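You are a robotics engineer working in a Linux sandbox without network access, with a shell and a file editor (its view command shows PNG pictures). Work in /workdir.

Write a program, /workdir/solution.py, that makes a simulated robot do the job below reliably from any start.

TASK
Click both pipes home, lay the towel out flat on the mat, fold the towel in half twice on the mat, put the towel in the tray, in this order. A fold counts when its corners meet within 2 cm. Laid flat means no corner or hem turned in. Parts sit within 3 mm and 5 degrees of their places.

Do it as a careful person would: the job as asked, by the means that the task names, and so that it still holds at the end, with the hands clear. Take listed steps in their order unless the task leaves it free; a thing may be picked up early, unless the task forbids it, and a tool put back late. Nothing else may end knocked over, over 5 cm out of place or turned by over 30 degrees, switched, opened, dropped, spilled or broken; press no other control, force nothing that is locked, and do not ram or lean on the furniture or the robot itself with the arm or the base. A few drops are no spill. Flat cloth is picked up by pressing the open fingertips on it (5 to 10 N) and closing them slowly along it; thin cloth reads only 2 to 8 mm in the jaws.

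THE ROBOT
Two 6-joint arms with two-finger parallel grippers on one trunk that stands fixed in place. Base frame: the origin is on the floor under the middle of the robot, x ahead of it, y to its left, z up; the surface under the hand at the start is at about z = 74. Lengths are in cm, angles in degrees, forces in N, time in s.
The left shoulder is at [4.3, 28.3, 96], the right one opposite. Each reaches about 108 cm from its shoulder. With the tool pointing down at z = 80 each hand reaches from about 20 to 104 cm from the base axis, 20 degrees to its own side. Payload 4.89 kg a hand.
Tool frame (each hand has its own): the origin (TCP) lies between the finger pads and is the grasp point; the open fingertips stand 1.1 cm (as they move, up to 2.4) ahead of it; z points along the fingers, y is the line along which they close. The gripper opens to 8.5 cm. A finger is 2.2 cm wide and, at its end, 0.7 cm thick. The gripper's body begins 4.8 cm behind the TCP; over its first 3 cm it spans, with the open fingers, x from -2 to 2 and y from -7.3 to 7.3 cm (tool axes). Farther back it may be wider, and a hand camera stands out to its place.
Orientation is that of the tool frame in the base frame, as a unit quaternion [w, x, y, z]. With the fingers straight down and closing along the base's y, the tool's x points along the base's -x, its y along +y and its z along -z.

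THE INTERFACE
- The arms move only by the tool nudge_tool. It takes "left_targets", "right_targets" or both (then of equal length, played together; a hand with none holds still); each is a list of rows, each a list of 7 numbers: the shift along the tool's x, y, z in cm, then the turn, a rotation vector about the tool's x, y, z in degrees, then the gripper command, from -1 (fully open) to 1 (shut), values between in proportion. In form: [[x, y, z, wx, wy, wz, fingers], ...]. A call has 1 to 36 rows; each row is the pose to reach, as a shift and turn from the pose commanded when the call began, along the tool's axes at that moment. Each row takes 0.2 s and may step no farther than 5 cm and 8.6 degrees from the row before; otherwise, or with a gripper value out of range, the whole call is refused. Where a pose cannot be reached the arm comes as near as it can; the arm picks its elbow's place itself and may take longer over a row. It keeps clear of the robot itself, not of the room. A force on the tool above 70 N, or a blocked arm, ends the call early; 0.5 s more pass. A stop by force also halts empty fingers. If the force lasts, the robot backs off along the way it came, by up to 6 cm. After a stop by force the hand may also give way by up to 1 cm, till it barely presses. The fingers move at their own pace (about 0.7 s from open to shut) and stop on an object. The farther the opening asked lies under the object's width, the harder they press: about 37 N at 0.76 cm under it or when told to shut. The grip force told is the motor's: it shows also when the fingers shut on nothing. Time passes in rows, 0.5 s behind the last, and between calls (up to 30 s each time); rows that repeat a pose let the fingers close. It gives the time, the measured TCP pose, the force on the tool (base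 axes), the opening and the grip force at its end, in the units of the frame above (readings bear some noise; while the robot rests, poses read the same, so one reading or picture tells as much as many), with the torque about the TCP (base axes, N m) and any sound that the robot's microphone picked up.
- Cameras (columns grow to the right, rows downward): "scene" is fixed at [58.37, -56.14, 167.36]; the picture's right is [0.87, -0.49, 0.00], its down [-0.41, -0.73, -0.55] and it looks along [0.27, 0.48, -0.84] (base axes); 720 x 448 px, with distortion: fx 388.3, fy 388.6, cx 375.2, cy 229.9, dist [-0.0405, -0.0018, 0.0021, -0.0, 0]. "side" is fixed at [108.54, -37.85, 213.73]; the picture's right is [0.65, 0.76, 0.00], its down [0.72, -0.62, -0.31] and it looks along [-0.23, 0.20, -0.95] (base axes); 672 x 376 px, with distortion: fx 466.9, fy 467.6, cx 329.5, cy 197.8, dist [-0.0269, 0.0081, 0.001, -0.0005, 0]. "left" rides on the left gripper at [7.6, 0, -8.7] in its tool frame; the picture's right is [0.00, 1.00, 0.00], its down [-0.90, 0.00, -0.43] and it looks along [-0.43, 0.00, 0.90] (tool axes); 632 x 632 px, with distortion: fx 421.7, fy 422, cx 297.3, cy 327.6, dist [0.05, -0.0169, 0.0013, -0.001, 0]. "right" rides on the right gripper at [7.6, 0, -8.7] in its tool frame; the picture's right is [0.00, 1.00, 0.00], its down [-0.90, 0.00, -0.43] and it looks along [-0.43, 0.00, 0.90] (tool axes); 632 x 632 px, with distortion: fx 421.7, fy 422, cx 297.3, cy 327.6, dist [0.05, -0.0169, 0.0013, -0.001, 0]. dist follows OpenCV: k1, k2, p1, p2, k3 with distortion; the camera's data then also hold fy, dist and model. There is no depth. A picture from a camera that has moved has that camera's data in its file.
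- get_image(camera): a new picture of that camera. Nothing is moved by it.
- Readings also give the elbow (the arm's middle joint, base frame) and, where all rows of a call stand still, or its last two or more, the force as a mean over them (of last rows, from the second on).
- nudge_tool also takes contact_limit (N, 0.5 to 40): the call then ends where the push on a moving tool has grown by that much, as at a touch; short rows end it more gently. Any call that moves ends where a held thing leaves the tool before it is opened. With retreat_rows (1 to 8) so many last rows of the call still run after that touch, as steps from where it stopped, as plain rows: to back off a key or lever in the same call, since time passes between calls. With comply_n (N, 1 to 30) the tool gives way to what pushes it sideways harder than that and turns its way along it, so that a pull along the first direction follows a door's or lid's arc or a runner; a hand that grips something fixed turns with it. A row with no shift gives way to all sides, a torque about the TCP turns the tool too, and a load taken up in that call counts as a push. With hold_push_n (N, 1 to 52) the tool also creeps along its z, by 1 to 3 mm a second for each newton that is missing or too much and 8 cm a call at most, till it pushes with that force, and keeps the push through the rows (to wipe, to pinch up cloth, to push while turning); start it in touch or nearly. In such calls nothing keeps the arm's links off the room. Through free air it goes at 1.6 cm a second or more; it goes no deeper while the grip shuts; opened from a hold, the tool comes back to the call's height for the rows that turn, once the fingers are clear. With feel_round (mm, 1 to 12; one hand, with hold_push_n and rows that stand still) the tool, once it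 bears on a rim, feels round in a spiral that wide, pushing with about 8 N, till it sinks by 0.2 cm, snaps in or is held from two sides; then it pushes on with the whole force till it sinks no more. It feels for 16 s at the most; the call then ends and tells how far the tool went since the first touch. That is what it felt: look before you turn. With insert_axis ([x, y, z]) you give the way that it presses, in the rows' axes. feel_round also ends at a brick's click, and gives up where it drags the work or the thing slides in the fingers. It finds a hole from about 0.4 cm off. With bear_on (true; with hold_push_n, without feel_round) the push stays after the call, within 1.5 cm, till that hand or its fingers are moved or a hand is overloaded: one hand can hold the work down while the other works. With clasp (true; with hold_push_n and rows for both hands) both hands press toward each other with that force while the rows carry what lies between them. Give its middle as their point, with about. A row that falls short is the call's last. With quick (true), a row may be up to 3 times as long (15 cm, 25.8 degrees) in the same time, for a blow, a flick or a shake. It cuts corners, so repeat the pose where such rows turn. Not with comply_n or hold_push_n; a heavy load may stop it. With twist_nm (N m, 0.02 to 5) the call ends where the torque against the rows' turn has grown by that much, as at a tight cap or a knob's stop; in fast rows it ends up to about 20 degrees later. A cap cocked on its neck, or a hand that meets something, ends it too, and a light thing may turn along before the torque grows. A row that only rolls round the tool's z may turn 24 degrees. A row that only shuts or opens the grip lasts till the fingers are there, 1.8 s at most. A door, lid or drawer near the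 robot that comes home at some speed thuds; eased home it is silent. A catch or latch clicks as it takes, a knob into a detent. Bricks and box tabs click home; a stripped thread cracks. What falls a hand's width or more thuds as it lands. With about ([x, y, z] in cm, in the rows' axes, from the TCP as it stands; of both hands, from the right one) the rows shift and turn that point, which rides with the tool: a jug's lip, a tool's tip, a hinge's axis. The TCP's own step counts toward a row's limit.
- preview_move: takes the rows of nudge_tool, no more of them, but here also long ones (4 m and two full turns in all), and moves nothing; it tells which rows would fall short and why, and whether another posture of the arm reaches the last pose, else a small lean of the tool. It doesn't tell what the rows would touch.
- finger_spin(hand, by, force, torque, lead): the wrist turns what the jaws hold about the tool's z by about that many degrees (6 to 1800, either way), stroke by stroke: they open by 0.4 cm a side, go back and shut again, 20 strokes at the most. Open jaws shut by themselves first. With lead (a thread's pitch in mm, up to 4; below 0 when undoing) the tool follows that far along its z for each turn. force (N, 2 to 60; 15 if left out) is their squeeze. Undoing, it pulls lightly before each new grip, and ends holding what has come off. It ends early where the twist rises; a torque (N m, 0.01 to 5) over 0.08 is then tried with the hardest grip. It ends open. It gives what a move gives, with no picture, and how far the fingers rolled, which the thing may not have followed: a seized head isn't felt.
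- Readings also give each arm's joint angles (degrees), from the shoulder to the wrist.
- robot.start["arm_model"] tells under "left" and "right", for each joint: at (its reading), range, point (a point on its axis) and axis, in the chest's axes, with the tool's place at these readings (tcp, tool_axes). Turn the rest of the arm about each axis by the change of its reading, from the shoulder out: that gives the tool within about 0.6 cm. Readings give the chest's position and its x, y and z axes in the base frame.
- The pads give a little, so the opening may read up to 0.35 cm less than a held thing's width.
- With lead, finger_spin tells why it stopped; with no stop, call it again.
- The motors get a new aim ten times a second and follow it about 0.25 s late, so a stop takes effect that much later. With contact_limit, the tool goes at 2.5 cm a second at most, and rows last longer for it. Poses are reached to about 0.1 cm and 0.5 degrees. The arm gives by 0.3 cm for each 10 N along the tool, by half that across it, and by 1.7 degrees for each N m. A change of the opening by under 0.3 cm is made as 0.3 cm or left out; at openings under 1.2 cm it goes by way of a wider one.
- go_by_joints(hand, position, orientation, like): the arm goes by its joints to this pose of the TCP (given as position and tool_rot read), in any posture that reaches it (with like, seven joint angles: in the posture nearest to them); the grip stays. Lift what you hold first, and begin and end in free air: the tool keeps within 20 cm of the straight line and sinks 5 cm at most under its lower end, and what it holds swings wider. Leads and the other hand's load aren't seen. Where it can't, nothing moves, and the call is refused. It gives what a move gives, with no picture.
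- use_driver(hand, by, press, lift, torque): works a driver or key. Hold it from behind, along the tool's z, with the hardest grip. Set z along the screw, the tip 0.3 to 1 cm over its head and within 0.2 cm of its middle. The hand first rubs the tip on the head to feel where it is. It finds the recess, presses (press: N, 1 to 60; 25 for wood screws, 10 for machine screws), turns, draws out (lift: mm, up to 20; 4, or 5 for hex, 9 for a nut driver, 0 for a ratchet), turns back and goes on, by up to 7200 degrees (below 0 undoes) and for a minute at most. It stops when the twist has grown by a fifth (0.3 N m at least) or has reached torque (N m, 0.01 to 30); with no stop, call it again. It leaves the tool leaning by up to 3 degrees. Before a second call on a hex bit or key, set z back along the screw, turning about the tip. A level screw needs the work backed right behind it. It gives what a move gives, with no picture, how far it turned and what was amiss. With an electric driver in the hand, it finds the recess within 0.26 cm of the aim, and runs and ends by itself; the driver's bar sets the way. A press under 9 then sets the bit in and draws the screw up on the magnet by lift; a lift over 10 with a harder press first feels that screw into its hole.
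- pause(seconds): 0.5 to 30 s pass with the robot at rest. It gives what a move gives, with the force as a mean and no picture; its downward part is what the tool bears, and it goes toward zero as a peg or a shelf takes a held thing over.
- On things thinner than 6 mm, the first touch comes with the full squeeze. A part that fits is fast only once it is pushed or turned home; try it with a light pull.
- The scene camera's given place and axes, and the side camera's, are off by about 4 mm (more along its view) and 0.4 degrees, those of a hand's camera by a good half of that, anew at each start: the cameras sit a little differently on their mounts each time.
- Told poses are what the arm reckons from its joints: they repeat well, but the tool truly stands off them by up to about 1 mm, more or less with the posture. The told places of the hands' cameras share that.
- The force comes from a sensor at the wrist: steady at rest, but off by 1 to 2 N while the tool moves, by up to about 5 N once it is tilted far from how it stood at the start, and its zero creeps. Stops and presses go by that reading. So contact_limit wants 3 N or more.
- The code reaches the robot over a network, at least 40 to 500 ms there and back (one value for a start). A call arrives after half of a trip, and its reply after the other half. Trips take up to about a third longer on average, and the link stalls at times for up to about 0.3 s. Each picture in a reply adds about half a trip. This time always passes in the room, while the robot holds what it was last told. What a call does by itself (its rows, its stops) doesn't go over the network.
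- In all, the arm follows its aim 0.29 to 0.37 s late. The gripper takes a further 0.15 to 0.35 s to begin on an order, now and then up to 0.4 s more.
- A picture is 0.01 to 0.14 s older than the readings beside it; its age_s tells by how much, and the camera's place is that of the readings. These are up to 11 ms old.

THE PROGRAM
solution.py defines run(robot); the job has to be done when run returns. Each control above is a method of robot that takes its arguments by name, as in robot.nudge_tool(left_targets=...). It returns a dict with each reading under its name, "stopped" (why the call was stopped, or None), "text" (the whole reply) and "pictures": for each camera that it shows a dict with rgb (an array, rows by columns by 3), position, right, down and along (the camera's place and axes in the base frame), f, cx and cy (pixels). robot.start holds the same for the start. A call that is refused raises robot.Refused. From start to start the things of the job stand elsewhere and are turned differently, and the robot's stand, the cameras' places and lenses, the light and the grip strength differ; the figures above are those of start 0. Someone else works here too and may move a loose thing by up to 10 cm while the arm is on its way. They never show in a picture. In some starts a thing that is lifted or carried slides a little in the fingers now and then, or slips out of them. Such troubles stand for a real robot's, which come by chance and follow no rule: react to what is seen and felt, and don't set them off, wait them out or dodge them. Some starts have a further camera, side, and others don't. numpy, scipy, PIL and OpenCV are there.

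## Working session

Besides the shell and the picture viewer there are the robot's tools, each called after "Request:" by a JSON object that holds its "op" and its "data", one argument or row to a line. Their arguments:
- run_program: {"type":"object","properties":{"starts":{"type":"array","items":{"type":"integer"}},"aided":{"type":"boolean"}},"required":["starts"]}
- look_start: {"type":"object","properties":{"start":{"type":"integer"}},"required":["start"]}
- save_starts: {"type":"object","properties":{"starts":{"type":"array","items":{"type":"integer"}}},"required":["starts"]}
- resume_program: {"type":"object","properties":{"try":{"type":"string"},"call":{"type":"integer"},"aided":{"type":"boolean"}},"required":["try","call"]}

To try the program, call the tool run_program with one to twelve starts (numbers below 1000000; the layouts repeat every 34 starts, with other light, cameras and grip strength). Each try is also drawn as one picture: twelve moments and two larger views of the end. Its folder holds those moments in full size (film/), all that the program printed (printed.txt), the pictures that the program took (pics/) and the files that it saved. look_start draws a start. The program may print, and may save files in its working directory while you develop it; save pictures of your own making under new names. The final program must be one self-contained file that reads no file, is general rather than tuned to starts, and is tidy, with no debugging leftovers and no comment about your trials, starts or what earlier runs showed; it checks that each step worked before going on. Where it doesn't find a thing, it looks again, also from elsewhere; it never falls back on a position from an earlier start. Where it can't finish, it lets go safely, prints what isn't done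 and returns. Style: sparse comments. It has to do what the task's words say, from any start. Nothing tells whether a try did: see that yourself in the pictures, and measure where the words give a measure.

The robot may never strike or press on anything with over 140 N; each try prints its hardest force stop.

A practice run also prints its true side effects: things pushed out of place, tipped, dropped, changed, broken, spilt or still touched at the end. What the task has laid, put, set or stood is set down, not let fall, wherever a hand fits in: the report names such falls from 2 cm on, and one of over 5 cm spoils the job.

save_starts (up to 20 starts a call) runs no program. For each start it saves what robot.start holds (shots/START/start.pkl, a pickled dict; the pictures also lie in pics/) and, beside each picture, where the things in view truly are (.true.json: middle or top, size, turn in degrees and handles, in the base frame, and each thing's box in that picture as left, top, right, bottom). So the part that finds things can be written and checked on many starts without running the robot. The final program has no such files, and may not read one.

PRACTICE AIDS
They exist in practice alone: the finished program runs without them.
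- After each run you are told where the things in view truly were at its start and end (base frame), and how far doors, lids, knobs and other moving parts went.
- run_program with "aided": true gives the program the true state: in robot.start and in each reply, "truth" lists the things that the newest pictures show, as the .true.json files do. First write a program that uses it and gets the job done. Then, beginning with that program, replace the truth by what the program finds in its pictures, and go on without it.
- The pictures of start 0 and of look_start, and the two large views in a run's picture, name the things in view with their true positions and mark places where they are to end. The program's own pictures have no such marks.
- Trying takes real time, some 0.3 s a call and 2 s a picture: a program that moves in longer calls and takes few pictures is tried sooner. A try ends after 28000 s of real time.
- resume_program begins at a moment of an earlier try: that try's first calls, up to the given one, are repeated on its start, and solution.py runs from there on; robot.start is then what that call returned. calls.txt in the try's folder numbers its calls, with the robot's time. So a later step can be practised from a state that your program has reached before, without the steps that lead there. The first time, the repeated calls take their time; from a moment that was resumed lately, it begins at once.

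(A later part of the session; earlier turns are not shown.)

```bash
cd /workdir; cat src/e_towel.py src/f_main.py
```

```text
# ---------------------------------------------------------------- towel

HEAP, FLAT, STRIP, SQUARE, STOWED = range(5)


def pair(middle, z, angle, span, pitch=(0, 0), lean=0., gap=0.):
    """Two hands on a line square to `angle`, closing along `angle`, their fingers pointing `lean` degrees that way."""
    poses = {}
    for hand, inward in zip(HANDS, pitch):
        tip = at_height(middle + SIDE[hand] * heading(angle + 90) * span / 2, z)
        poses[hand] = Pose.down(tip, angle - 90 * SIDE[hand], inward, gap).but(lean=lean * heading(angle))
    return poses


def reachable(poses):
    return {hand: in_reach(hand, pose) for hand, pose in poses.items()}


class Folder(Worker):
    CORNER_GAP, FROM_HEM, FROM_SIDE = 2.7, 1.7, 2.0
    DEPTH, SLACK, SKEW = 2.3, 1., 0
    EMPTY_HANDED = ((0, 0), (0, 12), (0, -12), (10, 0), (-10, 0))
    PAST_TOWEL = ((9, -14), (9, -22), (9, -6), (2, -14), (14, -14))

    def __init__(self, arms, eyes):
        super().__init__(arms, eyes)
        self.mat = self.shape = self.basin = None
        self.stage = HEAP

    # ---- looking

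    def look_over(self, place, height=108, z=MAT + .2):
        arms = self.arms
        hand = 'left' if self.mat is None or place[1] > 12 else 'right'
        if self.eyes.dazzled(hand) and abs(place[1]) < 15:
            hand = OTHER[hand]
        arms.lift_clear(84)
        arms.move({hand: in_reach(hand, Pose.down(at_height(place - (4.5, 0), height))), OTHER[hand]: PARK[OTHER[hand]]}, rest=2)
        view = self.eyes.look(hand)
        if view and self.mat is None:
            self.mat = find_mat(view)
        return view and find_towel(view, z, self.basin)

    def survey(self):
        """Finds the mat and the towel's outline; tells whether both are in sight."""
        first = np.array([79., 0.]) if self.mat is None else self.mat
        for offset in ((0, 0), (0, 30), (0, -25), (-12, 15), (10, 15), (0, 50)):
            shape = self.look_over(first + offset)
            for _ in range(2):
                if shape and not (shape.whole and length(shape.middle - shape.view.hand.tip[:2]) < 14):
                    shape = self.look_over(shape.middle + (2, 0), 104, MAT)
            if shape and self.mat is not None:
                self.shape = shape
                return True
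        return False

    def measure(self, long, short, slack):
        """The towel's corners if it lies as a rectangle of this size, else None."""
        quad = self.shape.quad()
        sides, strays = sides_of(quad), self.shape.strays(quad)
        print('measure', np.round(quad, 1).tolist(), 'sides', np.round(sides, 1), 'diag', round(length(quad[0] - quad[2]), 1),
              round(length(quad[1] - quad[3]), 1), 'strays', np.round(strays, 1), 'area', round(self.shape.area))
        wanted = np.array([long, short] * 2 if sides[0] > sides[1] else [short, long] * 2)
        return quad if np.abs(sides - wanted).max() < slack and max(strays) < slack else None

    def ready(self, long, short, slack):
        """The same, if it also lies on the mat with its long side ahead."""
        quad = self.measure(long, short, slack)
        if quad is None or np.abs(quad - self.mat).max() > MAT_SIZE / 2 - .5:
            return None
        ahead = quad[2] - quad[1]
        return quad if abs(length(ahead) - long) < slack and abs(angle_of(ahead)) < 30 else None

    # ---- handling cloth

    def holds(self, hands=HANDS):
        return all(self.arms.width(hand) > .08 for hand in hands)

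    def press(self, poses, newtons, **options):
        arms = self.arms
        arms.move(each(poses, shift=(0, 0, 5)), each(poses, shift=(0, 0, 1.8)), rest=0)
        for _ in range(2):
            arms.move(each(poses, shift=(0, 0, -1)), step=.5, rest=0, contact_limit=4)
            if all(arms.pose[hand].tip[2] < pose.tip[2] + 1 for hand, pose in poses.items()):
                break
        arms.push(poses, newtons, **options)

    def pinch(self, poses, newtons, way=np.zeros(2), tilt=0., lift=1.6 * UP):
        """Presses the open fingertips on the cloth and shuts them. With `way`, the finger on that side stays put
        and pins the cloth, while the hand tilts so that the other one sweeps every layer up from the mat."""
        arms = self.arms
        self.press(poses, newtons)
        gap = max(pose.gap for pose in poses.values())
        steps = [(g, gap - max(g, .6)) for g in [*np.arange(gap - .35, 1.25, -.35), 0, 0, 0, 0]]
        rows = {hand: [arms.pose[hand].but(gap=g, shift=at_height(shut / 2 * way, 0), lean=tilt * shut / (gap - .6) * way)
                       for g, shut in steps] for hand in poses}
        arms.play(rows, hold_push_n=newtons, insert_axis=arms.downward(poses))
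        lifted = arms.move({hand: arms.pose[hand].but(shift=lift, gap=0) for hand in poses}, step=.9)
        for hand in poses:
            arms.adopt(hand)
        arms.show('pinched')
        return lifted and self.holds(poses)

    def let_go(self, gap, hands=HANDS):
        """Opens the jaws and draws the fingers out along their length."""
        arms = self.arms
        arms.move({hand: arms.pose[hand].but(gap=gap) for hand in hands}, rest=1)
        arms.move(reachable({hand: arms.pose[hand].but(shift=-4.5 * arms.pose[hand].along) for hand in hands}), step=2.5, rest=0)

    def carry(self, *way, **options):
        arms, way, hand = self.arms, [reachable(poses) for poses in way], min(way[0])
        if not arms.move(*way, **options) and self.holds(way[0]):
            reached = np.argmin([length(poses[hand].tip - arms.pose[hand].tip) for poses in way])
            arms.move(*way[reached:], **options)
        arms.show('carried')
        return self.holds(way[0])

    def drag_down(self, start, travel, angle, span, pitch, leg, floor, lean):
        """Lowers the hanging cloth so that its hem touches first and is drawn out flat behind the hands."""
        course = ((0, leg + .3, 25), (.43, leg - 1.3, 25), (.67, .62 * leg, 28), (.86, 3.6, .85 * lean), (1, 1.4, lean))
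        return self.carry(*[pair(start - share * travel * heading(angle), floor + rise, angle, span, pitch, slant)
                            for share, rise, slant in course], step=2.2)

    def draw_across(self, hand):
        """Lifts the towel by one hand till it hangs free and draws it out across the mat."""
        arms, way = self.arms, np.array([0., SIDE[hand]])
        arms.lift_clear(84)
        arms.move({hand: in_reach(hand, arms.pose[hand].but(tip=at_height(arms.pose[hand].tip[:2], 104))),
                   OTHER[hand]: PARK[OTHER[hand]]}, step=3, rest=0)
        start = self.mat + (-1, 5) - 17 * way
        course = ((6, 41, 0), (0, 41, 0), (0, 37, 5), (14, 24, 15), (28, 10, 25), (36, 3.5, 25), (38, 1.8, 15))
        self.carry(*[{hand: Pose.down(at_height(start + ahead * way, MAT + rise), gap=0).but(lean=-lean * way)}
                     for ahead, rise, lean in course], step=3)
        self.let_go(5, [hand])

    def put_down(self):
        """Lays down whatever the hands still hold of the towel."""
        arms = self.arms
        shut = [hand for hand in HANDS if arms.pose[hand].gap == 0]
        holding = [hand for hand in shut if self.holds([hand])]
        if empty := [hand for hand in shut if hand not in holding]:
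            self.let_go(3, empty)
        if len(holding) == 1 and arms.pose[holding[0]].tip[2] > MAT + 6:
            self.draw_across(holding[0])
        elif holding:
            low = {hand: arms.pose[hand].but(tip=at_height(arms.pose[hand].tip[:2], MAT + 1.5)) for hand in holding}
            arms.move(reachable(low), step=2, contact_limit=8)
            self.let_go(3, holding)

    # ---- laying out

    def corner_pose(self, hand, corner):
        hem, side = corner.edge[hand], corner.edge[OTHER[hand]]
        tip = at_height(corner.at + self.FROM_HEM * side + self.FROM_SIDE * hem, TABLE + .2)
        options = [Pose.down(tip, angle_of(side), pitch, self.CORNER_GAP) for pitch in range(22, 42, 3)]
        usable = [p for p in options if spare_reach(hand, p.raised(6)) > 1.5 and abs(angle_of(side)) < 135]
        return usable[0] if usable else None

    def sight_corner(self, hand, corner):
        """Hovers over the corner and finds it again from close by."""
        for _ in range(3):
            pose = self.corner_pose(hand, corner)
            if pose is None:
                return None
            side = corner.edge[OTHER[hand]]
            hover = in_reach(hand, pose.but(shift=at_height(4 * side, 9), gap=WIDE, lean=-12 * side))
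            self.arms.go(hand, hover)
            shape = find_towel(self.eyes.look(hand), TABLE + .3, self.basin)
            alike = [c for c in (shape.corners() if shape else []) if c.edge[hand] @ corner.edge[hand] > .6]
            seen = min(alike, key=lambda c: length(c.at - corner.at), default=None)
            print(' corner', hand, corner.at.round(1), seen and (seen.at.round(1), round(angle_of(seen.edge[OTHER[hand]])), seen.run))
            if seen is None or length(seen.at - corner.at) > 5:
                return None
            moved, corner = length(seen.at - corner.at), seen
            if moved < 1.5:
                break
        return corner

    def take_corner(self, hand, corner):
        for _ in range(2):
            corner = corner and self.sight_corner(hand, corner)
            pose = corner and self.corner_pose(hand, corner)
            if not pose:
                return False
            if self.pinch({hand: pose}, 7):
                return True
        return False

    def open_pleat(self, hand, corner):
        """Holds the corner down while the other hand draws the hem tight."""
        arms, other = self.arms, OTHER[hand]
        hem, side = corner.edge[hand], corner.edge[other]
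        spot = corner.at + 1.3 * side + hem
        held = arms.pose[other]
        out = lambda distance: in_reach(other, held.but(tip=at_height(spot + distance * hem, TABLE + 4)))
        self.press({hand: in_reach(hand, Pose.down(at_height(spot, TABLE + .1), angle_of(side), 0, 0))}, 7, bear_on=True)
        arms.go(other, held.raised(2.5), out(TOWEL - 9.5), step=2, rest=0)
        arms.go(other, out(TOWEL - 2), step=.5, rest=0, contact_limit=3)
        arms.show('taut')
        arms.go(other, arms.pose[other].but(shift=at_height(-2 * hem, -1.5)), rest=0)
        arms.go(hand, arms.pose[hand].raised(3), step=1.5, rest=0)

    def hang(self, x, z, pitch, span):
        return {hand: Pose.down((self.mat[0] + x, self.mat[1] + SIDE[hand] * span / 2, z), 0, pitch, 0) for hand in HANDS}

    def spread(self, corners):
        """Takes the towel by two neighbouring corners and draws it out on the mat."""
        arms = self.arms
        first, second = sorted(HANDS, key=lambda hand: -min(corners[hand].run[hand], 7) + .1 * SIDE[hand])
        arms.move({second: PARK[second], first: arms.pose[first].but(tip=at_height(
            corners[first].at + (-6, 12 * SIDE[first]), 94))}, rest=0)
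        if not self.take_corner(first, corners[first]):
            return False
        corner = corners[second]
        if corner.run[second] < 5.5:
            corner = self.sight_corner(second, corner)
            if corner:
                self.open_pleat(second, corner)
        if not self.take_corner(second, corner):
            return False
        top = MAT + TOWEL + 2.7
        span = TOWEL - 2 * self.FROM_SIDE - self.CORNER_GAP - 2
        if not self.carry(each(arms.pose, shift=(0, -2, 13)), self.hang(1, top, 30, span), step=3):
            return False
        arms.move(reachable(self.hang(1, top, 30, span + 7)), step=.25, rest=0, contact_limit=3)
        span = length(arms.pose['left'].tip - arms.pose['right'].tip) - .8
        print('span', round(span, 1))
        if not (self.carry(self.hang(18, top - 1, 35, span), step=3, rest=3) and self.carry(
                self.hang(15, top - 6, 30, span), self.hang(-5, MAT + 8.7, 25, span), self.hang(-10, MAT + 2.2, 25, span),
                self.hang(-11.5, MAT + 1.1, 25, span), step=2.5, rest=0)):
            return False
        arms.move(self.hang(-12, MAT + .2, 25, span - .6), step=.5, rest=0, contact_limit=3)
        arms.push(HANDS, 5)
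        rows = {hand: [arms.pose[hand].but(gap=gap, shift=(0, SIDE[hand] * gap * .55, 0))
                       for gap in (1.3, 1.3, 1.65, 2, 2.35, 2.7, 3.05, 3.4)] for hand in HANDS}
        arms.play(rows, hold_push_n=5, insert_axis=arms.downward(HANDS))
        arms.move(each(arms.pose, shift=(0, 0, 2)), step=.7, rest=0)
        return True

    def stretch(self, quad, index):
        """Presses two opposite corners and draws them apart till the diagonal has its length."""
        ends = dict(zip(HANDS, sorted(quad[[index, index + 2]], key=lambda c: -c[1])))
        way = unit(ends['left'] - ends['right'])
        pull = float(np.clip((TOWEL * 2 ** .5 + .9 - length(ends['left'] - ends['right'])) / 2, .5, 1.6))
        poses = reachable({hand: Pose.down(at_height(end - SIDE[hand] * 1.7 * way, MAT + .1), wrap(angle_of(way) + 90, 180), 0, 0)
                           for hand, end in ends.items()})
        self.arms.move(reachable(each(poses, shift=(0, 0, 12))), rest=0)
        self.press(poses, 4)
        apart = {hand: pose.but(shift=at_height(SIDE[hand] * pull * way, 0)) for hand, pose in self.arms.pose.items()}
        self.arms.move(apart, step=.25, hold_push_n=4, insert_axis=self.arms.downward(HANDS))
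        self.arms.show('stretched')
        self.arms.move(each(self.arms.pose, shift=(0, 0, 2)), step=.7, rest=0)

    def smooth(self):
        """Squares up a towel that lies open; gives its corners once it is flat."""
        for tries_left in (2, 1, 0):
            quad = self.measure(TOWEL, TOWEL, 2.5)
            if quad is None:
                return None
            diagonals = [length(quad[i] - quad[i + 2]) for i in (0, 1)]
            if not tries_left or (abs(diagonals[0] - diagonals[1]) < .7 and self.shape.strays(quad)[0] < .9):
                break
            self.stretch(quad, int(np.argmin(diagonals)))
            if not self.survey():
                return None
        return self.ready(TOWEL, TOWEL, 1.4)

    def shake_out(self, attempt):
        """Pinches the towel near a corner, or else near its edge, and draws it across the mat."""
        shape = self.shape
        spots = [(c.at, unit(c.edge['left'] + c.edge['right'])) for c in sorted(shape.corners(), key=lambda c: c.doubt)]
        tips = sorted(shape.points[::40], key=lambda p: -length(p - shape.middle))[:3]
        spots = [(at, way) for at, way in spots + [(p, unit(shape.middle - p)) for p in tips] if 58 < at[0] < 98]
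        at, way = spots[attempt % min(len(spots), 3)] if spots else (shape.middle, heading(0))
        self.pull_out(at + 3.3 * way, wrap(angle_of(way), 180), TABLE + .3)

    def pull_out(self, spot, yaw, z):
        hand = 'left' if spot[1] > self.mat[1] else 'right'
        pose = in_reach(hand, Pose.down(at_height(spot, z), yaw, 0, 3.2))
        self.arms.move({hand: in_reach(hand, pose.raised(16)), OTHER[hand]: PARK[OTHER[hand]]}, rest=0)
        if self.pinch({hand: pose}, 7):
            self.draw_across(hand)

    def lay_out(self, attempt):
        pairs = [p for p in self.shape.neighbours() if all(self.corner_pose(hand, p[hand]) for hand in HANDS)]
        print('# lay out', attempt, 'pairs', len(pairs), 'area', round(self.shape.area))
        if attempt > 2:
            raise GiveUp('no recovery yet')
        if pairs:
            self.spread(pairs[0])
        else:
            self.shake_out(attempt)

    # ---- folding

    def lies_as(self, quad):
        """Whether the outline near the right hand is still where it was."""
        view, near = self.eyes.look('right'), self.arms.pose['right'].tip[:2]
        border = [(a + share * (b - a), left_of(unit(b - a))) for a, b in zip(quad, np.roll(quad, -1, 0))
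                  for share in np.linspace(.1, .9, 17)]
        wrong = [view.sample(view.shows[colour], [at_height(point + depth * inward, MAT) for point, inward in border
                                                 if length(point - near) < 12] or [at_height(near, MAT)])
                 for colour, depth in (('mat', 1), ('white', -1.2))]
        print('lies_as', [(int(np.nansum(w)), int(np.isfinite(w).sum())) for w in wrong])
        return np.nansum(wrong) <= .1 * np.isfinite(wrong).sum()

    def approach(self, quad, poses):
        wide = {hand: pose.but(shift=at_height(4 * unit(pose.tip[:2] - poses[OTHER[hand]].tip[:2]), 13)) for hand, pose in poses.items()}
        self.arms.move(reachable(wide), reachable(each(poses, shift=(0, 0, 6))))
        return self.lies_as(quad)

    def held_span(self):
        return length(self.arms.pose['left'].tip - self.arms.pose['right'].tip)

    def fold_once(self, quad):
        """Pinches the middle line, lifts it till both halves hang and lays them down as a strip that points ahead."""
        left, right = (quad[0] + quad[3]) / 2, (quad[1] + quad[2]) / 2
        middle, angle, gap = (left + right) / 2, angle_of(left - right) - 90.5, 4
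        if self.SKEW:
            angle = min(angle, angle_of(quad[2] - quad[1]) - self.SKEW)
        poses = pair(middle, MAT + .1, angle, length(left - right) - 4, gap=gap)
        if not (self.approach(quad, poses) and self.pinch(poses, 7)):
            return
        span, leg = self.held_span(), (TOWEL - gap) / 2
        start = self.mat + (-1.7, -16.5)
        turning = [pair(middle + share * (start - middle), MAT + leg + 3, angle - share * (90 + angle), span, lean=28 * share)
                   for share in np.linspace(0, 1, 5)]
        if self.carry(*turning, step=2.2, rest=2) and self.drag_down(start, 20, -90, span, (0, 0), leg, MAT, 42):
            self.let_go(1.5)

    def fold_again(self, quad):
        """Carries the near end of the strip over onto the far end."""
        arms, depth, gap = self.arms, self.DEPTH, self.DEPTH + .7
        near, far = quad[:2].mean(0), quad[2:].mean(0)
        way, first, last = unit(far - near), angle_of(quad[0] - quad[1]) - 90, angle_of(quad[3] - quad[2]) - 90
        poses = pair(near + (depth - gap / 2) * way, MAT + .1, first, length(quad[0] - quad[1]) - 4.4, (25, 0), 11.5 / gap, gap)
        if not self.approach(quad, poses):
            return
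        held = self.pinch(poses, 15, heading(first), 2, at_height(2.5 * way, 3.5))
        span = self.held_span()
        held = held and self.carry(pair(near + 9.4 * way, MAT + 8.5, first, span, (25, 0), 5), step=1.8)
        if not held or self.left_behind(quad[1], way):
            arms.move(*[each(poses, shift=at_height(ahead * way, rise), gap=0) for ahead, rise in ((5, 4.5), (gap / 2 + .6, 1.6))], step=1.5)
            return self.unhand(-way, gap)
        crease, radius = (near + far) / 2, length(far - near) / 2 - depth - self.SLACK
        on_arc = lambda elevation: (crease + radius * heading(elevation)[0] * way, MAT + radius * heading(elevation)[1])
        arc = [pair(*on_arc(83), angle_of(way), span, (27, 5)), pair(*on_arc(50), last, span, (28, 10), -4),
               pair(*on_arc(29), last, span, (28, 10), -6)]
        if not self.carry(*arc, step=1.8):
            self.carry(arc[-1], step=1.8)
        view, across = self.eyes.look('right'), unit(quad[3] - quad[2])
        far = (far - way * self.edge_shift(view, quad[2], across, -way, np.arange(1.5, 6, .5))
               + across * self.edge_shift(view, quad[2], -way, across, np.arange(1.5, 3.6, .4)))
        self.carry(pair(far - (depth + self.SLACK) * way, MAT + 2, last, span, (28, 10), -6), step=1.5)
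        self.eyes.look('right')
        self.unhand(way, gap)

    def unhand(self, way, gap):
        """Opens the jaws toward `way`, so that the hem between them falls flat on that side."""
        arms = self.arms
        arms.move(each(arms.pose, gap=gap, shift=at_height(1.2 * way, 0)), rows=4, rest=2)
        arms.move(*[reachable(each(arms.pose, shift=at_height(ahead * way, rise))) for ahead, rise in ((.5, 2.5), (-2, 9))], step=1.5, rest=0)

    def left_behind(self, corner, way):
        """Whether a layer still lies where the lifted end has been."""
        view = self.eyes.look('right')
        places = [at_height(corner + along * way + across * left_of(way), MAT + .1)
                  for along in np.arange(-1, 4.6, .5) for across in np.arange(2, 12, .5)]
        cloth = view.sample(view.shows['white'] | view.shows['blue'], places)
        print('left behind', np.nansum(cloth), np.isfinite(cloth).sum())
        return np.nansum(cloth) > 7

    def edge_shift(self, view, corner, along, inward, distances):
        """How far an edge has moved inward, close to its corner."""
        depths, shifts = np.arange(-2.5, 3, .1), []
        for distance in distances:
            places = [at_height(corner + distance * along + depth * inward, MAT + .5) for depth in depths]
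            cloth = view.sample(view.shows['white'] | view.shows['blue'], places)
            if cloth[0] == 0 and (cloth == 1).any():
                shifts.append(depths[np.argmax(cloth == 1)])
        print('# shift', np.round(shifts, 1))
        return float(np.median(shifts)) if len(shifts) > 2 else 0.

    def top_offset(self, quad):
        """How far the top layer's free corner lies from the outline's."""
        middle, angle, shown = self.shape.view.cross(quad.mean(0), MAT + .6)
        offset = middle + TOWEL / 4 * (heading(angle) - heading(angle + 90)) - quad[2]
        print('# top', offset.round(1), angle, round(shown, 2))
        return length(offset) if shown > .88 else 0 if self.shape.burnt > .3 else np.inf

    # ---- putting away

    def sight_basin(self, offsets):
        """Finds the tray's basin by its two pipes."""
        arms = self.arms
        for offset in offsets:
            pose = Pose.down(at_height(self.basin[0] + offset, 101), gap=arms.pose['right'].gap)
            arms.move({'left': PARK['left'], 'right': in_reach('right', pose)}, step=3, rest=2)
            view = self.eyes.look('right')
            basin = view.basin()
            print('# basin', basin and np.round([*basin[0], basin[1]], 1))
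            if basin:
                self.basin = basin
                return view
        raise GiveUp('the tray is not in sight')

    def over_basin(self, across, rise, lean=0., gap=0.):
        middle, angle = self.basin
        tip = at_height(middle + 1.3 * heading(angle) + across * heading(angle + 90), TRAY_FLOOR + rise)
        return {'right': Pose.down(tip, angle, 0, gap).but(lean=lean * heading(angle + 90))}

    def tray_unmoved(self):
        middle, angle = self.basin
        pipe = middle + SOCKETS_TO_BASIN * heading(angle) - SOCKET_SPACING / 2 * heading(angle + 90)
        return nearest(self.eyes.look('right').pipes(), pipe, 1.2) is not None

    def stow(self, quad):
        """Takes the folded towel by its open side and lays it in the tray; tells whether it got there."""
        arms, over, depth, gap = self.arms, self.over_basin, 4.8, 5.5
        self.sight_basin(self.EMPTY_HANDED)
        ahead = unit(quad[2] - quad[1])
        way, leg = left_of(ahead), TOWEL / 2 - depth + .5
        grip = Pose.down(at_height(quad[1:3].mean(0) + ahead + (depth - gap / 2) * way, MAT + .1), angle_of(ahead), 0, gap).but(lean=4 * way)
        arms.go('right', in_reach('right', grip.raised(14)), in_reach('right', grip.raised(8)))
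        if not (self.lies_as(quad) and self.pinch({'right': grip}, 12, way, 4, at_height(2 * way, 4))
                and self.carry({'right': arms.pose['right'].but(shift=at_height(5 * way, 15))}, step=2.2, rest=0)):
            return False
        for looks_left in (2, 1, 0):
            if not self.carry(over(8, 19), over(8, leg + 7), step=2.5, rest=3):
                return False
            if not looks_left or self.tray_unmoved():
                break
            self.sight_basin(self.PAST_TOWEL)
        self.carry(over(8, leg + .5, 5), over(4.5, leg - 1, 15), over(1, .62 * leg, 20), over(-2.4, 3, 15), over(-3.3, 1.8, 10), step=1.5)
        arms.move(over(-3.3, 1.8, 10, 6), rest=3)
        arms.move(over(-3.8, 5, 10, 6), over(-3.8, 10, 5, 6), step=1.5, rest=0)
        return True

    def lies_in_tray(self):
        view = self.sight_basin(self.EMPTY_HANDED)
        basin, angle = self.basin
        middle, _, shown = view.cross(basin, TRAY_FLOOR + .6)
        offset = np.abs([(middle - basin) @ heading(angle + side) for side in (0, 90)])
        print('# in tray', offset.round(1), round(shown, 2))
        return self.eyes.dazzled('right') or (shown > .8 and offset.max() < 4)

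    # ---- the steps in their order

    def advance(self, attempt):
        """Does the next step for the towel as it is seen to lie; starts over where a step has come undone."""
        if self.stage >= STRIP and (quad := self.ready(TOWEL / 2, TOWEL / 2, 2.2)) is not None and self.top_offset(quad) < 2.2:
            self.stage = SQUARE
            if self.stow(quad) and self.lies_in_tray():
                self.stage = STOWED
        elif self.stage >= FLAT and (quad := self.ready(TOWEL, TOWEL / 2, 1.6)) is not None:
            self.stage = STRIP
            self.fold_again(quad)
        elif (quad := self.smooth()) is not None:
            self.stage = FLAT
            self.fold_once(quad)
        else:
            self.stage = HEAP
            self.lay_out(attempt)

    def run(self, basin):
        self.basin, unseen = basin, 0
        for attempt in range(9):
            if self.survey():
                self.advance(attempt)
            elif self.stage == SQUARE and (unseen := unseen + 1) < 4:
                self.pull_out(self.basin[0] + 3 * heading(120 * unseen), 0, TRAY_FLOOR + .2)
            else:
                raise GiveUp('the towel or the mat is not in sight')
            if self.stage == STOWED:
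                return
            self.put_down()
        raise GiveUp('the towel does not come to lie as it should')


# ---------------------------------------------------------------- the job

def run(robot):
    arms = Arms(robot)
    eyes = Eyes(robot, arms)
    fitter, folder = PipeFitter(arms, eyes), Folder(arms, eyes)
    basin = None
    try:
        arms.lift_clear(100)
        arms.go('left', PARK['left'], rest=0)
        basin = fitter.run()
        folder.run(basin)
    except (GiveUp, robot.Refused) as reason:
        steps = {'click both pipes home': basin is not None, 'lay the towel out flat': folder.stage >= FLAT,
                 'fold it twice': folder.stage >= SQUARE, 'put it in the tray': False}
        say(f'Stopped: {reason}. Not done: {", ".join(step for step, done in steps.items() if not done)}.')
        if basin is not None:
            folder.put_down()
    arms.lift_clear(95)
```

```bash
cd /workdir; cat src/b_vision.py src/c_pipes.py
```

```text
# ---------------------------------------------------------------- pictures

# Colours as log(R/G), log(B/G), less the same for the mat.
TINTS = {'mat': (0, 0), 'white': (.38, .16), 'blue': (.2, .42), 'table': (.62, -.08), 'orange': (1.1, -.75)}


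def tint_of(rgb):
    smooth = cv2.GaussianBlur(rgb.astype(np.float32), (0, 0), .9) + 1
    return np.log(smooth[..., ::2] / smooth[..., 1:2]), smooth[..., 1]


def mat_colour(rgb):
    """The tint and brightness of the greenest large area, or None."""
    tint, light = tint_of(rgb[:rgb.shape[0] * 6 // 10])
    pale = tint[..., 0] + .5 * tint[..., 1]
    lit = light > 35
    if lit.mean() < .3:
        return None
    green = lit & (np.abs(pale - np.percentile(pale[lit], 6)) < .1)
    if green.mean() < .08 or np.median(pale[green]) > -.2:
        return None
    return np.median(tint[green], 0), float(np.median(light[green]))


def outlines(mask, least):
    found = cv2.findContours(mask.astype(np.uint8), cv2.RETR_EXTERNAL, cv2.CHAIN_APPROX_NONE)[0]
    return [c[:, 0].astype(float) for c in found if cv2.contourArea(c) >= least]


def opened(mask, size):
    kernel = cv2.getStructuringElement(cv2.MORPH_ELLIPSE, (size, size))
    return cv2.morphologyEx(mask.astype(np.uint8), cv2.MORPH_OPEN, kernel) > 0


def cylinder(start, end, radius):
    axis = unit(end - start)
    first = unit(np.cross(axis, (.6, .8, .1)))
    ring = radius * np.array([np.cos(a) * first + np.sin(a) * np.cross(axis, first) for a in np.arange(0, 6.28, .2)])
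    return np.vstack([start + ring, end + ring])


def basin_of(sockets):
    """The middle and heading of the tray's basin, from the places of its two sockets."""
    for first, second in combinations(sockets, 2):
        if abs(length(first - second) - SOCKET_SPACING) < 1:
            ahead = left_of(unit(first - second))
            ahead *= np.sign(ahead[0])
            return (first + second) / 2 - SOCKETS_TO_BASIN * ahead, angle_of(ahead)


class View:
    """A hand camera's picture with its colours sorted, and the way between pixels and places."""

    def __init__(self, picture, hand_pose, colour, mount):
        self.hand = hand_pose
        self.lens = np.array([[picture['f'], 0, picture['cx']], [0, picture.get('fy', picture['f']), picture['cy']], [0, 0, 1.]])
        self.bend = np.array(picture.get('dist', [0] * 5), float)
        self.told = np.array(picture['position'], float), np.array([picture[k] for k in ('right', 'down', 'along')], float).T
        self.position, self.axes = self.mounted(mount)
        tint, light = tint_of(picture['rgb'])
        self.tint, self.light = tint - colour[0], light / colour[1]
        self.burnt = picture['rgb'].min(-1) > 240
        clipped = np.where(picture['rgb'][..., 0] > 248, 0, -np.inf)
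        closest = np.argmin([np.maximum(self.tint[..., 0] - red, clipped) ** 2 + (self.tint[..., 1] - blue) ** 2
                             for red, blue in TINTS.values()], 0)
        self.shows = {name: (closest == i) & (self.light > .12) for i, name in enumerate(TINTS)}
        self.hidden = self.fingers()

    def mounted(self, mount):
        position, axes = self.told
        return position + axes @ mount[:3], axes @ Rotation.from_rotvec(mount[3:], degrees=True).as_matrix()

    def fingers(self):
        inner = self.hand.gap / 2 - .15
        reach = 1.2 + 1.3 * np.sqrt(max(1 - (self.hand.gap / WIDE) ** 2, 0))
        mask = np.zeros(self.light.shape, np.uint8)
        for side in (1, -1):
            shape = [(x, side * y, z) for x in (-1.2, 1.2) for y, z in ((inner, reach), (inner + 1.1, reach), (inner, -4))]
            shape += [(x, side * (inner + 3.6), -3) for x in (-2, 2)]
            mask |= self.silhouette(self.hand.tcp + self.hand.turn.apply(shape))
        mask[-8:] = 1
        return mask > 0

    def pixels(self, points):
        local = (np.reshape(points, (-1, 3)) - self.position) @ self.axes
        local[:, 2] = np.maximum(local[:, 2], .5 * np.hypot(local[:, 0], local[:, 1]))
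        return cv2.projectPoints(local, np.zeros(3), np.zeros(3), self.lens, self.bend)[0].reshape(-1, 2)

    def rays(self, pixels):
        flat = cv2.undistortPoints(np.array(pixels, float).reshape(-1, 1, 2), self.lens, self.bend).reshape(-1, 2)
        return np.column_stack([flat, np.ones(len(flat))])

    def places(self, pixels, z, mount=None):
        position, axes = (self.position, self.axes) if mount is None else self.mounted(mount)
        rays = self.rays(pixels) @ axes.T
        return position[:2] + rays[:, :2] * ((z - position[2]) / np.minimum(rays[:, 2:], -.05))

    def silhouette(self, points):
        hull = cv2.convexHull(np.round(self.pixels(points) * 16).astype(np.int32))
        return cv2.fillConvexPoly(np.zeros(self.light.shape, np.uint8), hull, 1, shift=4) > 0

    def sample(self, image, points):
        """The image's values at these places; nan where they are out of sight."""
        column, row = np.round(self.pixels(points)).astype(int).T
        inside = (column >= 0) & (column < image.shape[1]) & (row >= 0) & (row < image.shape[0])
        column, row = column * inside, row * inside
        return np.where(inside & ~self.hidden[row, column], image[row, column], np.nan)

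    def cut_off(self, outline):
        """Which points of an outline lie at the picture's border or at the fingers."""
        blind = np.pad(self.hidden[1:-1, 1:-1], 1, constant_values=True).astype(np.uint8)
        column, row = outline.astype(int).T
        return cv2.dilate(blind, np.ones((7, 7), np.uint8))[row, column] > 0

    def from_above(self, image, middle, half, z, cell):
        """The image as it lies on a level square; rows run along x and columns along y."""
        steps = np.arange(-half, half + cell / 2, cell)
        x, y = np.meshgrid(middle[0] + steps, middle[1] + steps, indexing='ij')
        where = self.pixels(np.stack([x, y, np.full_like(x, z)], -1)).reshape(*x.shape, 2).astype(np.float32)
        return cv2.remap(image.astype(np.float32), where, None, cv2.INTER_LINEAR)

    def black(self):
        small = cv2.resize(self.light, None, fx=.25, fy=.25, interpolation=cv2.INTER_AREA)
        ground = cv2.morphologyEx(small, cv2.MORPH_CLOSE, cv2.getStructuringElement(cv2.MORPH_ELLIPSE, (41, 41)))
        return (self.light < .4 * cv2.resize(ground, self.light.shape[::-1])) & ~self.shows['orange']

    def sockets(self):
        """The middles of the empty sockets: black upright rings on the white tray."""
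        found = []
        for outline in outlines(opened(self.black() & ~self.hidden, 3), 120):
            if self.cut_off(outline).mean() > .1:
                continue
            rim = self.places(outline, SOCKET_TOP)
            away = unit(rim.mean(0) - self.position[:2])
            middle = rim.mean(0) + away * (np.max((rim - rim.mean(0)) @ away) - SOCKET_RADIUS)
            for _ in range(3):
                far = rim[(rim - middle) @ away > -.2]
                if len(far) >= 12:
                    middle = least_squares(lambda c: np.linalg.norm(far - c[:2], axis=1) - c[2], [*middle, SOCKET_RADIUS],
                                           loss='soft_l1', f_scale=.05).x[:2]
            model = self.silhouette(cylinder(at_height(middle, TRAY_FLOOR), at_height(middle, SOCKET_TOP), SOCKET_RADIUS))
            blob = cv2.fillConvexPoly(np.zeros(model.shape, np.uint8), cv2.convexHull(outline.astype(np.int32)), 1) > 0
            if ((model & blob).sum() > .75 * (model | blob).sum() and self.shows['orange'][model].mean() < .05
                    and self.share(self.shows['white'], middle, 2.3, TRAY_FLOOR + .4) > .4):
                found.append(middle)
        return found

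    def rim(self, near, z):
        """The best match near a place for a pipe's two concentric edges, and how much of them shows."""
        cell, half, search = .04, 3.2, 45
        shades = np.dstack([np.log(self.light), self.tint])
        patch = cv2.GaussianBlur(self.from_above(shades, near, half, z, cell), (0, 0), 1.2)
        slope_x, slope_y = np.gradient(patch, axis=(0, 1))
        score, centre = 0, len(patch) // 2
        directions = [heading(a) for a in range(0, 360, 8)]
        for x, y in directions:
            edge = np.linalg.norm(slope_x * x + slope_y * y, axis=-1) - np.linalg.norm(slope_x * y - slope_y * x, axis=-1)
            edge = np.tanh(np.maximum(edge, 0) / .05)
            for radius in (PIPE_BORE, PIPE_RADIUS):
                i, j = centre + round(radius * x / cell), centre + round(radius * y / cell)
                score = score + edge[i - search:i + search + 1, j - search:j + search + 1]
        score = cv2.GaussianBlur(score, (0, 0), 1) / (2 * len(directions))
        best = np.array(np.unravel_index(score.argmax(), score.shape))
        return near + (best - search) * cell, float(score.max())

    def orange_blobs(self):
        """Outlines at several strengths of colour, since shadows on the table look orange too."""
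        orange = self.shows['orange'] & ~self.hidden
        return [outline for least in (0, 1.05, 1.25) for outline in outlines(opened(orange & (self.tint[..., 0] > least), 5), 80)]

    def pipes(self):
        """The middles of the upright pipes."""
        found, tried = [], []
        for outline in self.orange_blobs():
            seed = self.places(outline.mean(0), PIPE_TOP - .3)[0]
            if nearest(tried + found, seed, .7) is not None:
                continue
            tried.append(seed)
            middle, match = self.rim(seed, PIPE_TOP)
            body = self.silhouette(cylinder(at_height(middle, PIPE_TOP - 2), at_height(middle, PIPE_TOP), PIPE_RADIUS))
            if (match > .72 and body.any() and self.shows['orange'][body].mean() > .15 and self.hidden[body].mean() < .2
                    and nearest(found, middle, 1.5) is None):
                found.append(middle)
        return found

    def in_socket(self, pipe):
        return self.share(self.shows['white'], pipe, 2.3, TRAY_FLOOR + .4) > .4

    def basin(self):
        return basin_of([pipe for pipe in self.pipes() if self.in_socket(pipe)])

    def cross(self, near, z):
        """The middle and heading of the blue cross on a quarter of the towel, and how much of it shows."""
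        cell, half, arm = .1, 14., 62
        blueness = self.from_above(np.where(self.hidden, np.nan, self.tint[..., 1]), near, half, z, cell)
        blueness = np.nan_to_num(blueness, nan=np.nanmedian(blueness))
        lines = np.float32(cv2.morphologyEx(blueness, cv2.MORPH_TOPHAT, np.ones((13, 13), np.uint8)) > .07)
        rough = cv2.dilate(lines, np.ones((5, 5), np.uint8))
        best = (0, near, 0, 0)
        for angle in range(-44, 46, 2):
            model = np.zeros((2 * arm + 1, 2 * arm + 1), np.float32)
            for way in (heading(angle), heading(angle + 90)):
                cv2.line(model, *[tuple(np.round(arm + end * way[::-1]).astype(int).tolist()) for end in (-arm, arm)], 1)
            shown, exact = (cv2.matchTemplate(image, model / model.sum(), cv2.TM_CCORR) for image in (rough, lines))
            score = shown + .3 * cv2.GaussianBlur(exact, (0, 0), 2)
            spot = np.unravel_index(score.argmax(), score.shape)
            if score[spot] > best[0]:
                best = (score[spot], near - half + (np.array(spot) + arm) * cell, angle, float(shown[spot]))
        return best[1:]

    def share(self, mask, middle, radius, z):
        """How much of a level circle shows in the mask."""
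        ring = [at_height(middle + radius * heading(a), z) for a in range(0, 360, 10)]
        return float(np.mean(np.nan_to_num(self.sample(mask, ring))))


class Eyes:
    def __init__(self, robot, arms):
        self.robot, self.arms = robot, arms
        self.colour = {}
        self.mount = {hand: np.zeros(6) for hand in HANDS}

    def look(self, hand):
        """A view from this hand; None as long as its camera hasn't seen the mat, which sets the colours."""
        picture = self.robot.get_image(camera=hand)['pictures'][hand]
        self.colour[hand] = self.colour.get(hand) or mat_colour(picture['rgb'])
        return self.colour[hand] and View(picture, self.arms.actual(hand), self.colour[hand], self.mount[hand])

    def dazzled(self, hand):
        return bool(self.colour.get(hand)) and self.colour[hand][1] > 180

    def calibrate(self, hand, views):
        """Finds how the camera sits on its mount, from the pipes and sockets in several views."""
        tracks = []
        for view in views:
            for z, found in ((SOCKET_TOP, view.sockets()), (PIPE_TOP, view.pipes())):
                for middle in found:
                    track = next((t for t in tracks if t['z'] == z and length(t['at'] - middle) < 1.2), None)
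                    if track is None:
                        tracks.append(track := {'z': z, 'at': middle, 'seen': []})
                    track['seen'].append((view, view.pixels(at_height(middle, z))))
        tracks = [t for t in tracks if len(t['seen']) > 1]

        def misfit(mount):
            places = [np.array([view.places(pixel, t['z'], mount)[0] for view, pixel in t['seen']]) for t in tracks]
            return np.concatenate([mount / .25] + [(p - p.mean(0)).ravel() / .04 for p in places])

        self.mount[hand] = least_squares(misfit, np.zeros(6), loss='soft_l1', f_scale=2).x


# ---------------------------------------------------------------- pipes

class Worker:
    def __init__(self, arms, eyes):
        self.arms, self.eyes = arms, eyes

    def view_from(self, hand, pose):
        self.arms.go(hand, in_reach(hand, pose))
        return self.eyes.look(hand)


class PipeFitter(Worker):
    HAND = 'right'
    LOOKOUTS = [(74, -22, 104), (76, -42, 104), (76, 0, 106), (86, -30, 108), (64, -30, 106)]
    GRIP_HEIGHT = PIPE_TOP - 1.9
    GAP = 4.4

    def survey(self):
        """Empty sockets, loose pipes and pipes that stand in a socket."""
        self.arms.lift_clear(86)
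        sockets, loose, placed = [], [], []
        for place in self.LOOKOUTS:
            view = self.view_from(self.HAND, Pose.down(place))
            if not view:
                continue
            sockets += [s for s in view.sockets() if nearest(sockets, s, 3) is None]
            for pipe in view.pipes():
                if nearest(loose + placed, pipe, 2) is None:
                    (placed if view.in_socket(pipe) else loose).append(pipe)
            if len(sockets) + len(placed) >= 2 and len(loose) + len(placed) >= 2:
                break
        print('survey', np.round(sockets, 2).tolist(), np.round(loose, 2).tolist(), np.round(placed, 2).tolist())
        return sockets, loose, placed

    def calibrate(self, middle):
        spots = [(-45, 10), (0, 15), (45, 10)]
        views = [self.view_from(self.HAND, Pose.down(at_height(middle, PIPE_TOP + rise), yaw)) for yaw, rise in spots]
        self.eyes.calibrate(self.HAND, views)
        print('mount', np.round(self.eyes.mount[self.HAND], 2))

    def grip_pose(self, pipe):
        options = [Pose.down(at_height(pipe, self.GRIP_HEIGHT), 0, pitch, self.GAP) for pitch in range(0, 36, 3)]
        pose = next((p for p in options if spare_reach(self.HAND, p.raised(6)) > 1.5), options[-1])
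        return pose.but(shift=at_height(.9 * pose.along[:2], 1.1 * length(pose.along[:2])))

    def take(self, pipe):
        """Takes an upright pipe; gives the way from the fingertips to its top, or None."""
        arms, hand = self.arms, self.HAND
        way = [self.grip_pose(pipe).raised(10)]
        for _ in range(4):
            arms.go(hand, *way, self.grip_pose(pipe).raised(5))
            seen = nearest(self.eyes.look(hand).pipes(), pipe, 3)
            print(' pipe', np.round(pipe, 2), None if seen is None else np.round(seen, 2))
            if seen is None:
                return None
            moved, pipe, way = length(seen - pipe), seen, []
            if moved < .8:
                break
        grip = self.grip_pose(pipe)
        arms.settle(hand, grip.raised(3), grip, step=1.5)
        offset = at_height(pipe, PIPE_TOP) - arms.actual(hand).tip
        arms.go(hand, grip.but(gap=0), rest=2)
        arms.show('gripped')
        arms.go(hand, grip.but(gap=0).raised(2), grip.but(gap=0).raised(5.5), step=1.2)
        arms.show('lifted')
        if abs(arms.width(hand) - 2 * PIPE_RADIUS) > .4:
            arms.go(hand, arms.pose[hand].but(gap=self.GAP), rest=2)
            return None
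        return offset * (1, 0, 1)

    def insert(self, socket, offset):
        """Carries the held pipe to the socket and presses it home; tells whether it clicked."""
        arms, hand = self.arms, self.HAND
        held = arms.pose[hand]
        over = lambda place, rise: held.but(tip=at_height(place, PIPE_TOP + rise) - offset)
        for _ in range(4):
            arms.go(hand, over(socket + (3, 0), 5.5), step=2.5)
            seen = nearest(self.eyes.look(hand).sockets(), socket, 4)
            print(' socket', np.round(socket, 2), None if seen is None else np.round(seen, 2))
            if seen is None:
                return False
            moved, socket = length(seen - socket), seen
            if moved < .8:
                break
        arms.settle(hand, over(socket, 5), over(socket, 2.1), step=2)
        self.eyes.look(hand)
        arms.show('over')
        clicks = arms.clicks
        arms.go(hand, over(socket, -.6), step=.4, rest=0, contact_limit=5)
        arms.show('touch')
        if arms.actual(hand).tip[2] > over(socket, .6).tip[2]:
            arms.push([hand], 10, feel_round=5)
            arms.show('felt')
        for newtons in (15, 25, 35):
            if arms.clicks > clicks:
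                break
            arms.push([hand], newtons, rows=5)
            arms.show('pushed')
        arms.go(hand, arms.pose[hand].but(gap=self.GAP), rest=2)
        arms.go(hand, arms.pose[hand].raised(7), step=2)
        return arms.clicks > clicks

    def press_home(self, pipe):
        """Presses on a pipe that stands in its socket; tells whether it sits at its full depth."""
        arms, hand = self.arms, self.HAND
        top = Pose.down(at_height(pipe, PIPE_TOP), gap=0)
        arms.go(hand, top.raised(8).but(gap=self.GAP))
        pipe = nearest(self.eyes.look(hand).pipes(), pipe, 2)
        if pipe is None:
            return False
        top = top.but(tip=at_height(pipe, PIPE_TOP))
        arms.go(hand, top.raised(8), top.raised(3), rest=2)
        arms.go(hand, top.raised(-1), step=.4, rest=0, contact_limit=5)
        clicks = arms.clicks
        arms.push([hand], 35, rows=6)
        arms.show('pressed home')
        home = arms.clicks > clicks or arms.actual(hand).tip[2] < PIPE_TOP - .05
        arms.go(hand, arms.pose[hand].raised(7), step=2)
        return home

    def run(self):
        """Clicks both pipes home; gives the place of the tray's basin."""
        sockets, loose, placed = self.survey()
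        if sockets:
            self.calibrate(np.mean(sockets + loose, 0))
        home = set()
        for _ in range(8):
            basin = basin_of(sockets + placed)
            if basin is None:
                raise GiveUp('the sockets of the tray are not in sight')
            side = lambda place: bool((place - basin[0]) @ heading(basin[1] + 90) > 0)
            home &= {side(pipe) for pipe in placed}
            unsure = [pipe for pipe in placed if side(pipe) not in home]
            if len(home) == 2:
                return basin
            if unsure:
                place = unsure[0]
                clicked = self.press_home(place)
            elif sockets and loose:
                place = max(sockets, key=lambda socket: socket[1])
                offset = self.take(max(loose, key=lambda pipe: pipe[1]))
                clicked = offset is not None and self.insert(place, offset)
            else:
                raise GiveUp('no upright pipe is in sight')
            if clicked:
                home.add(side(place))
            sockets, loose, placed = self.survey()
        raise GiveUp('a pipe does not click home')
```

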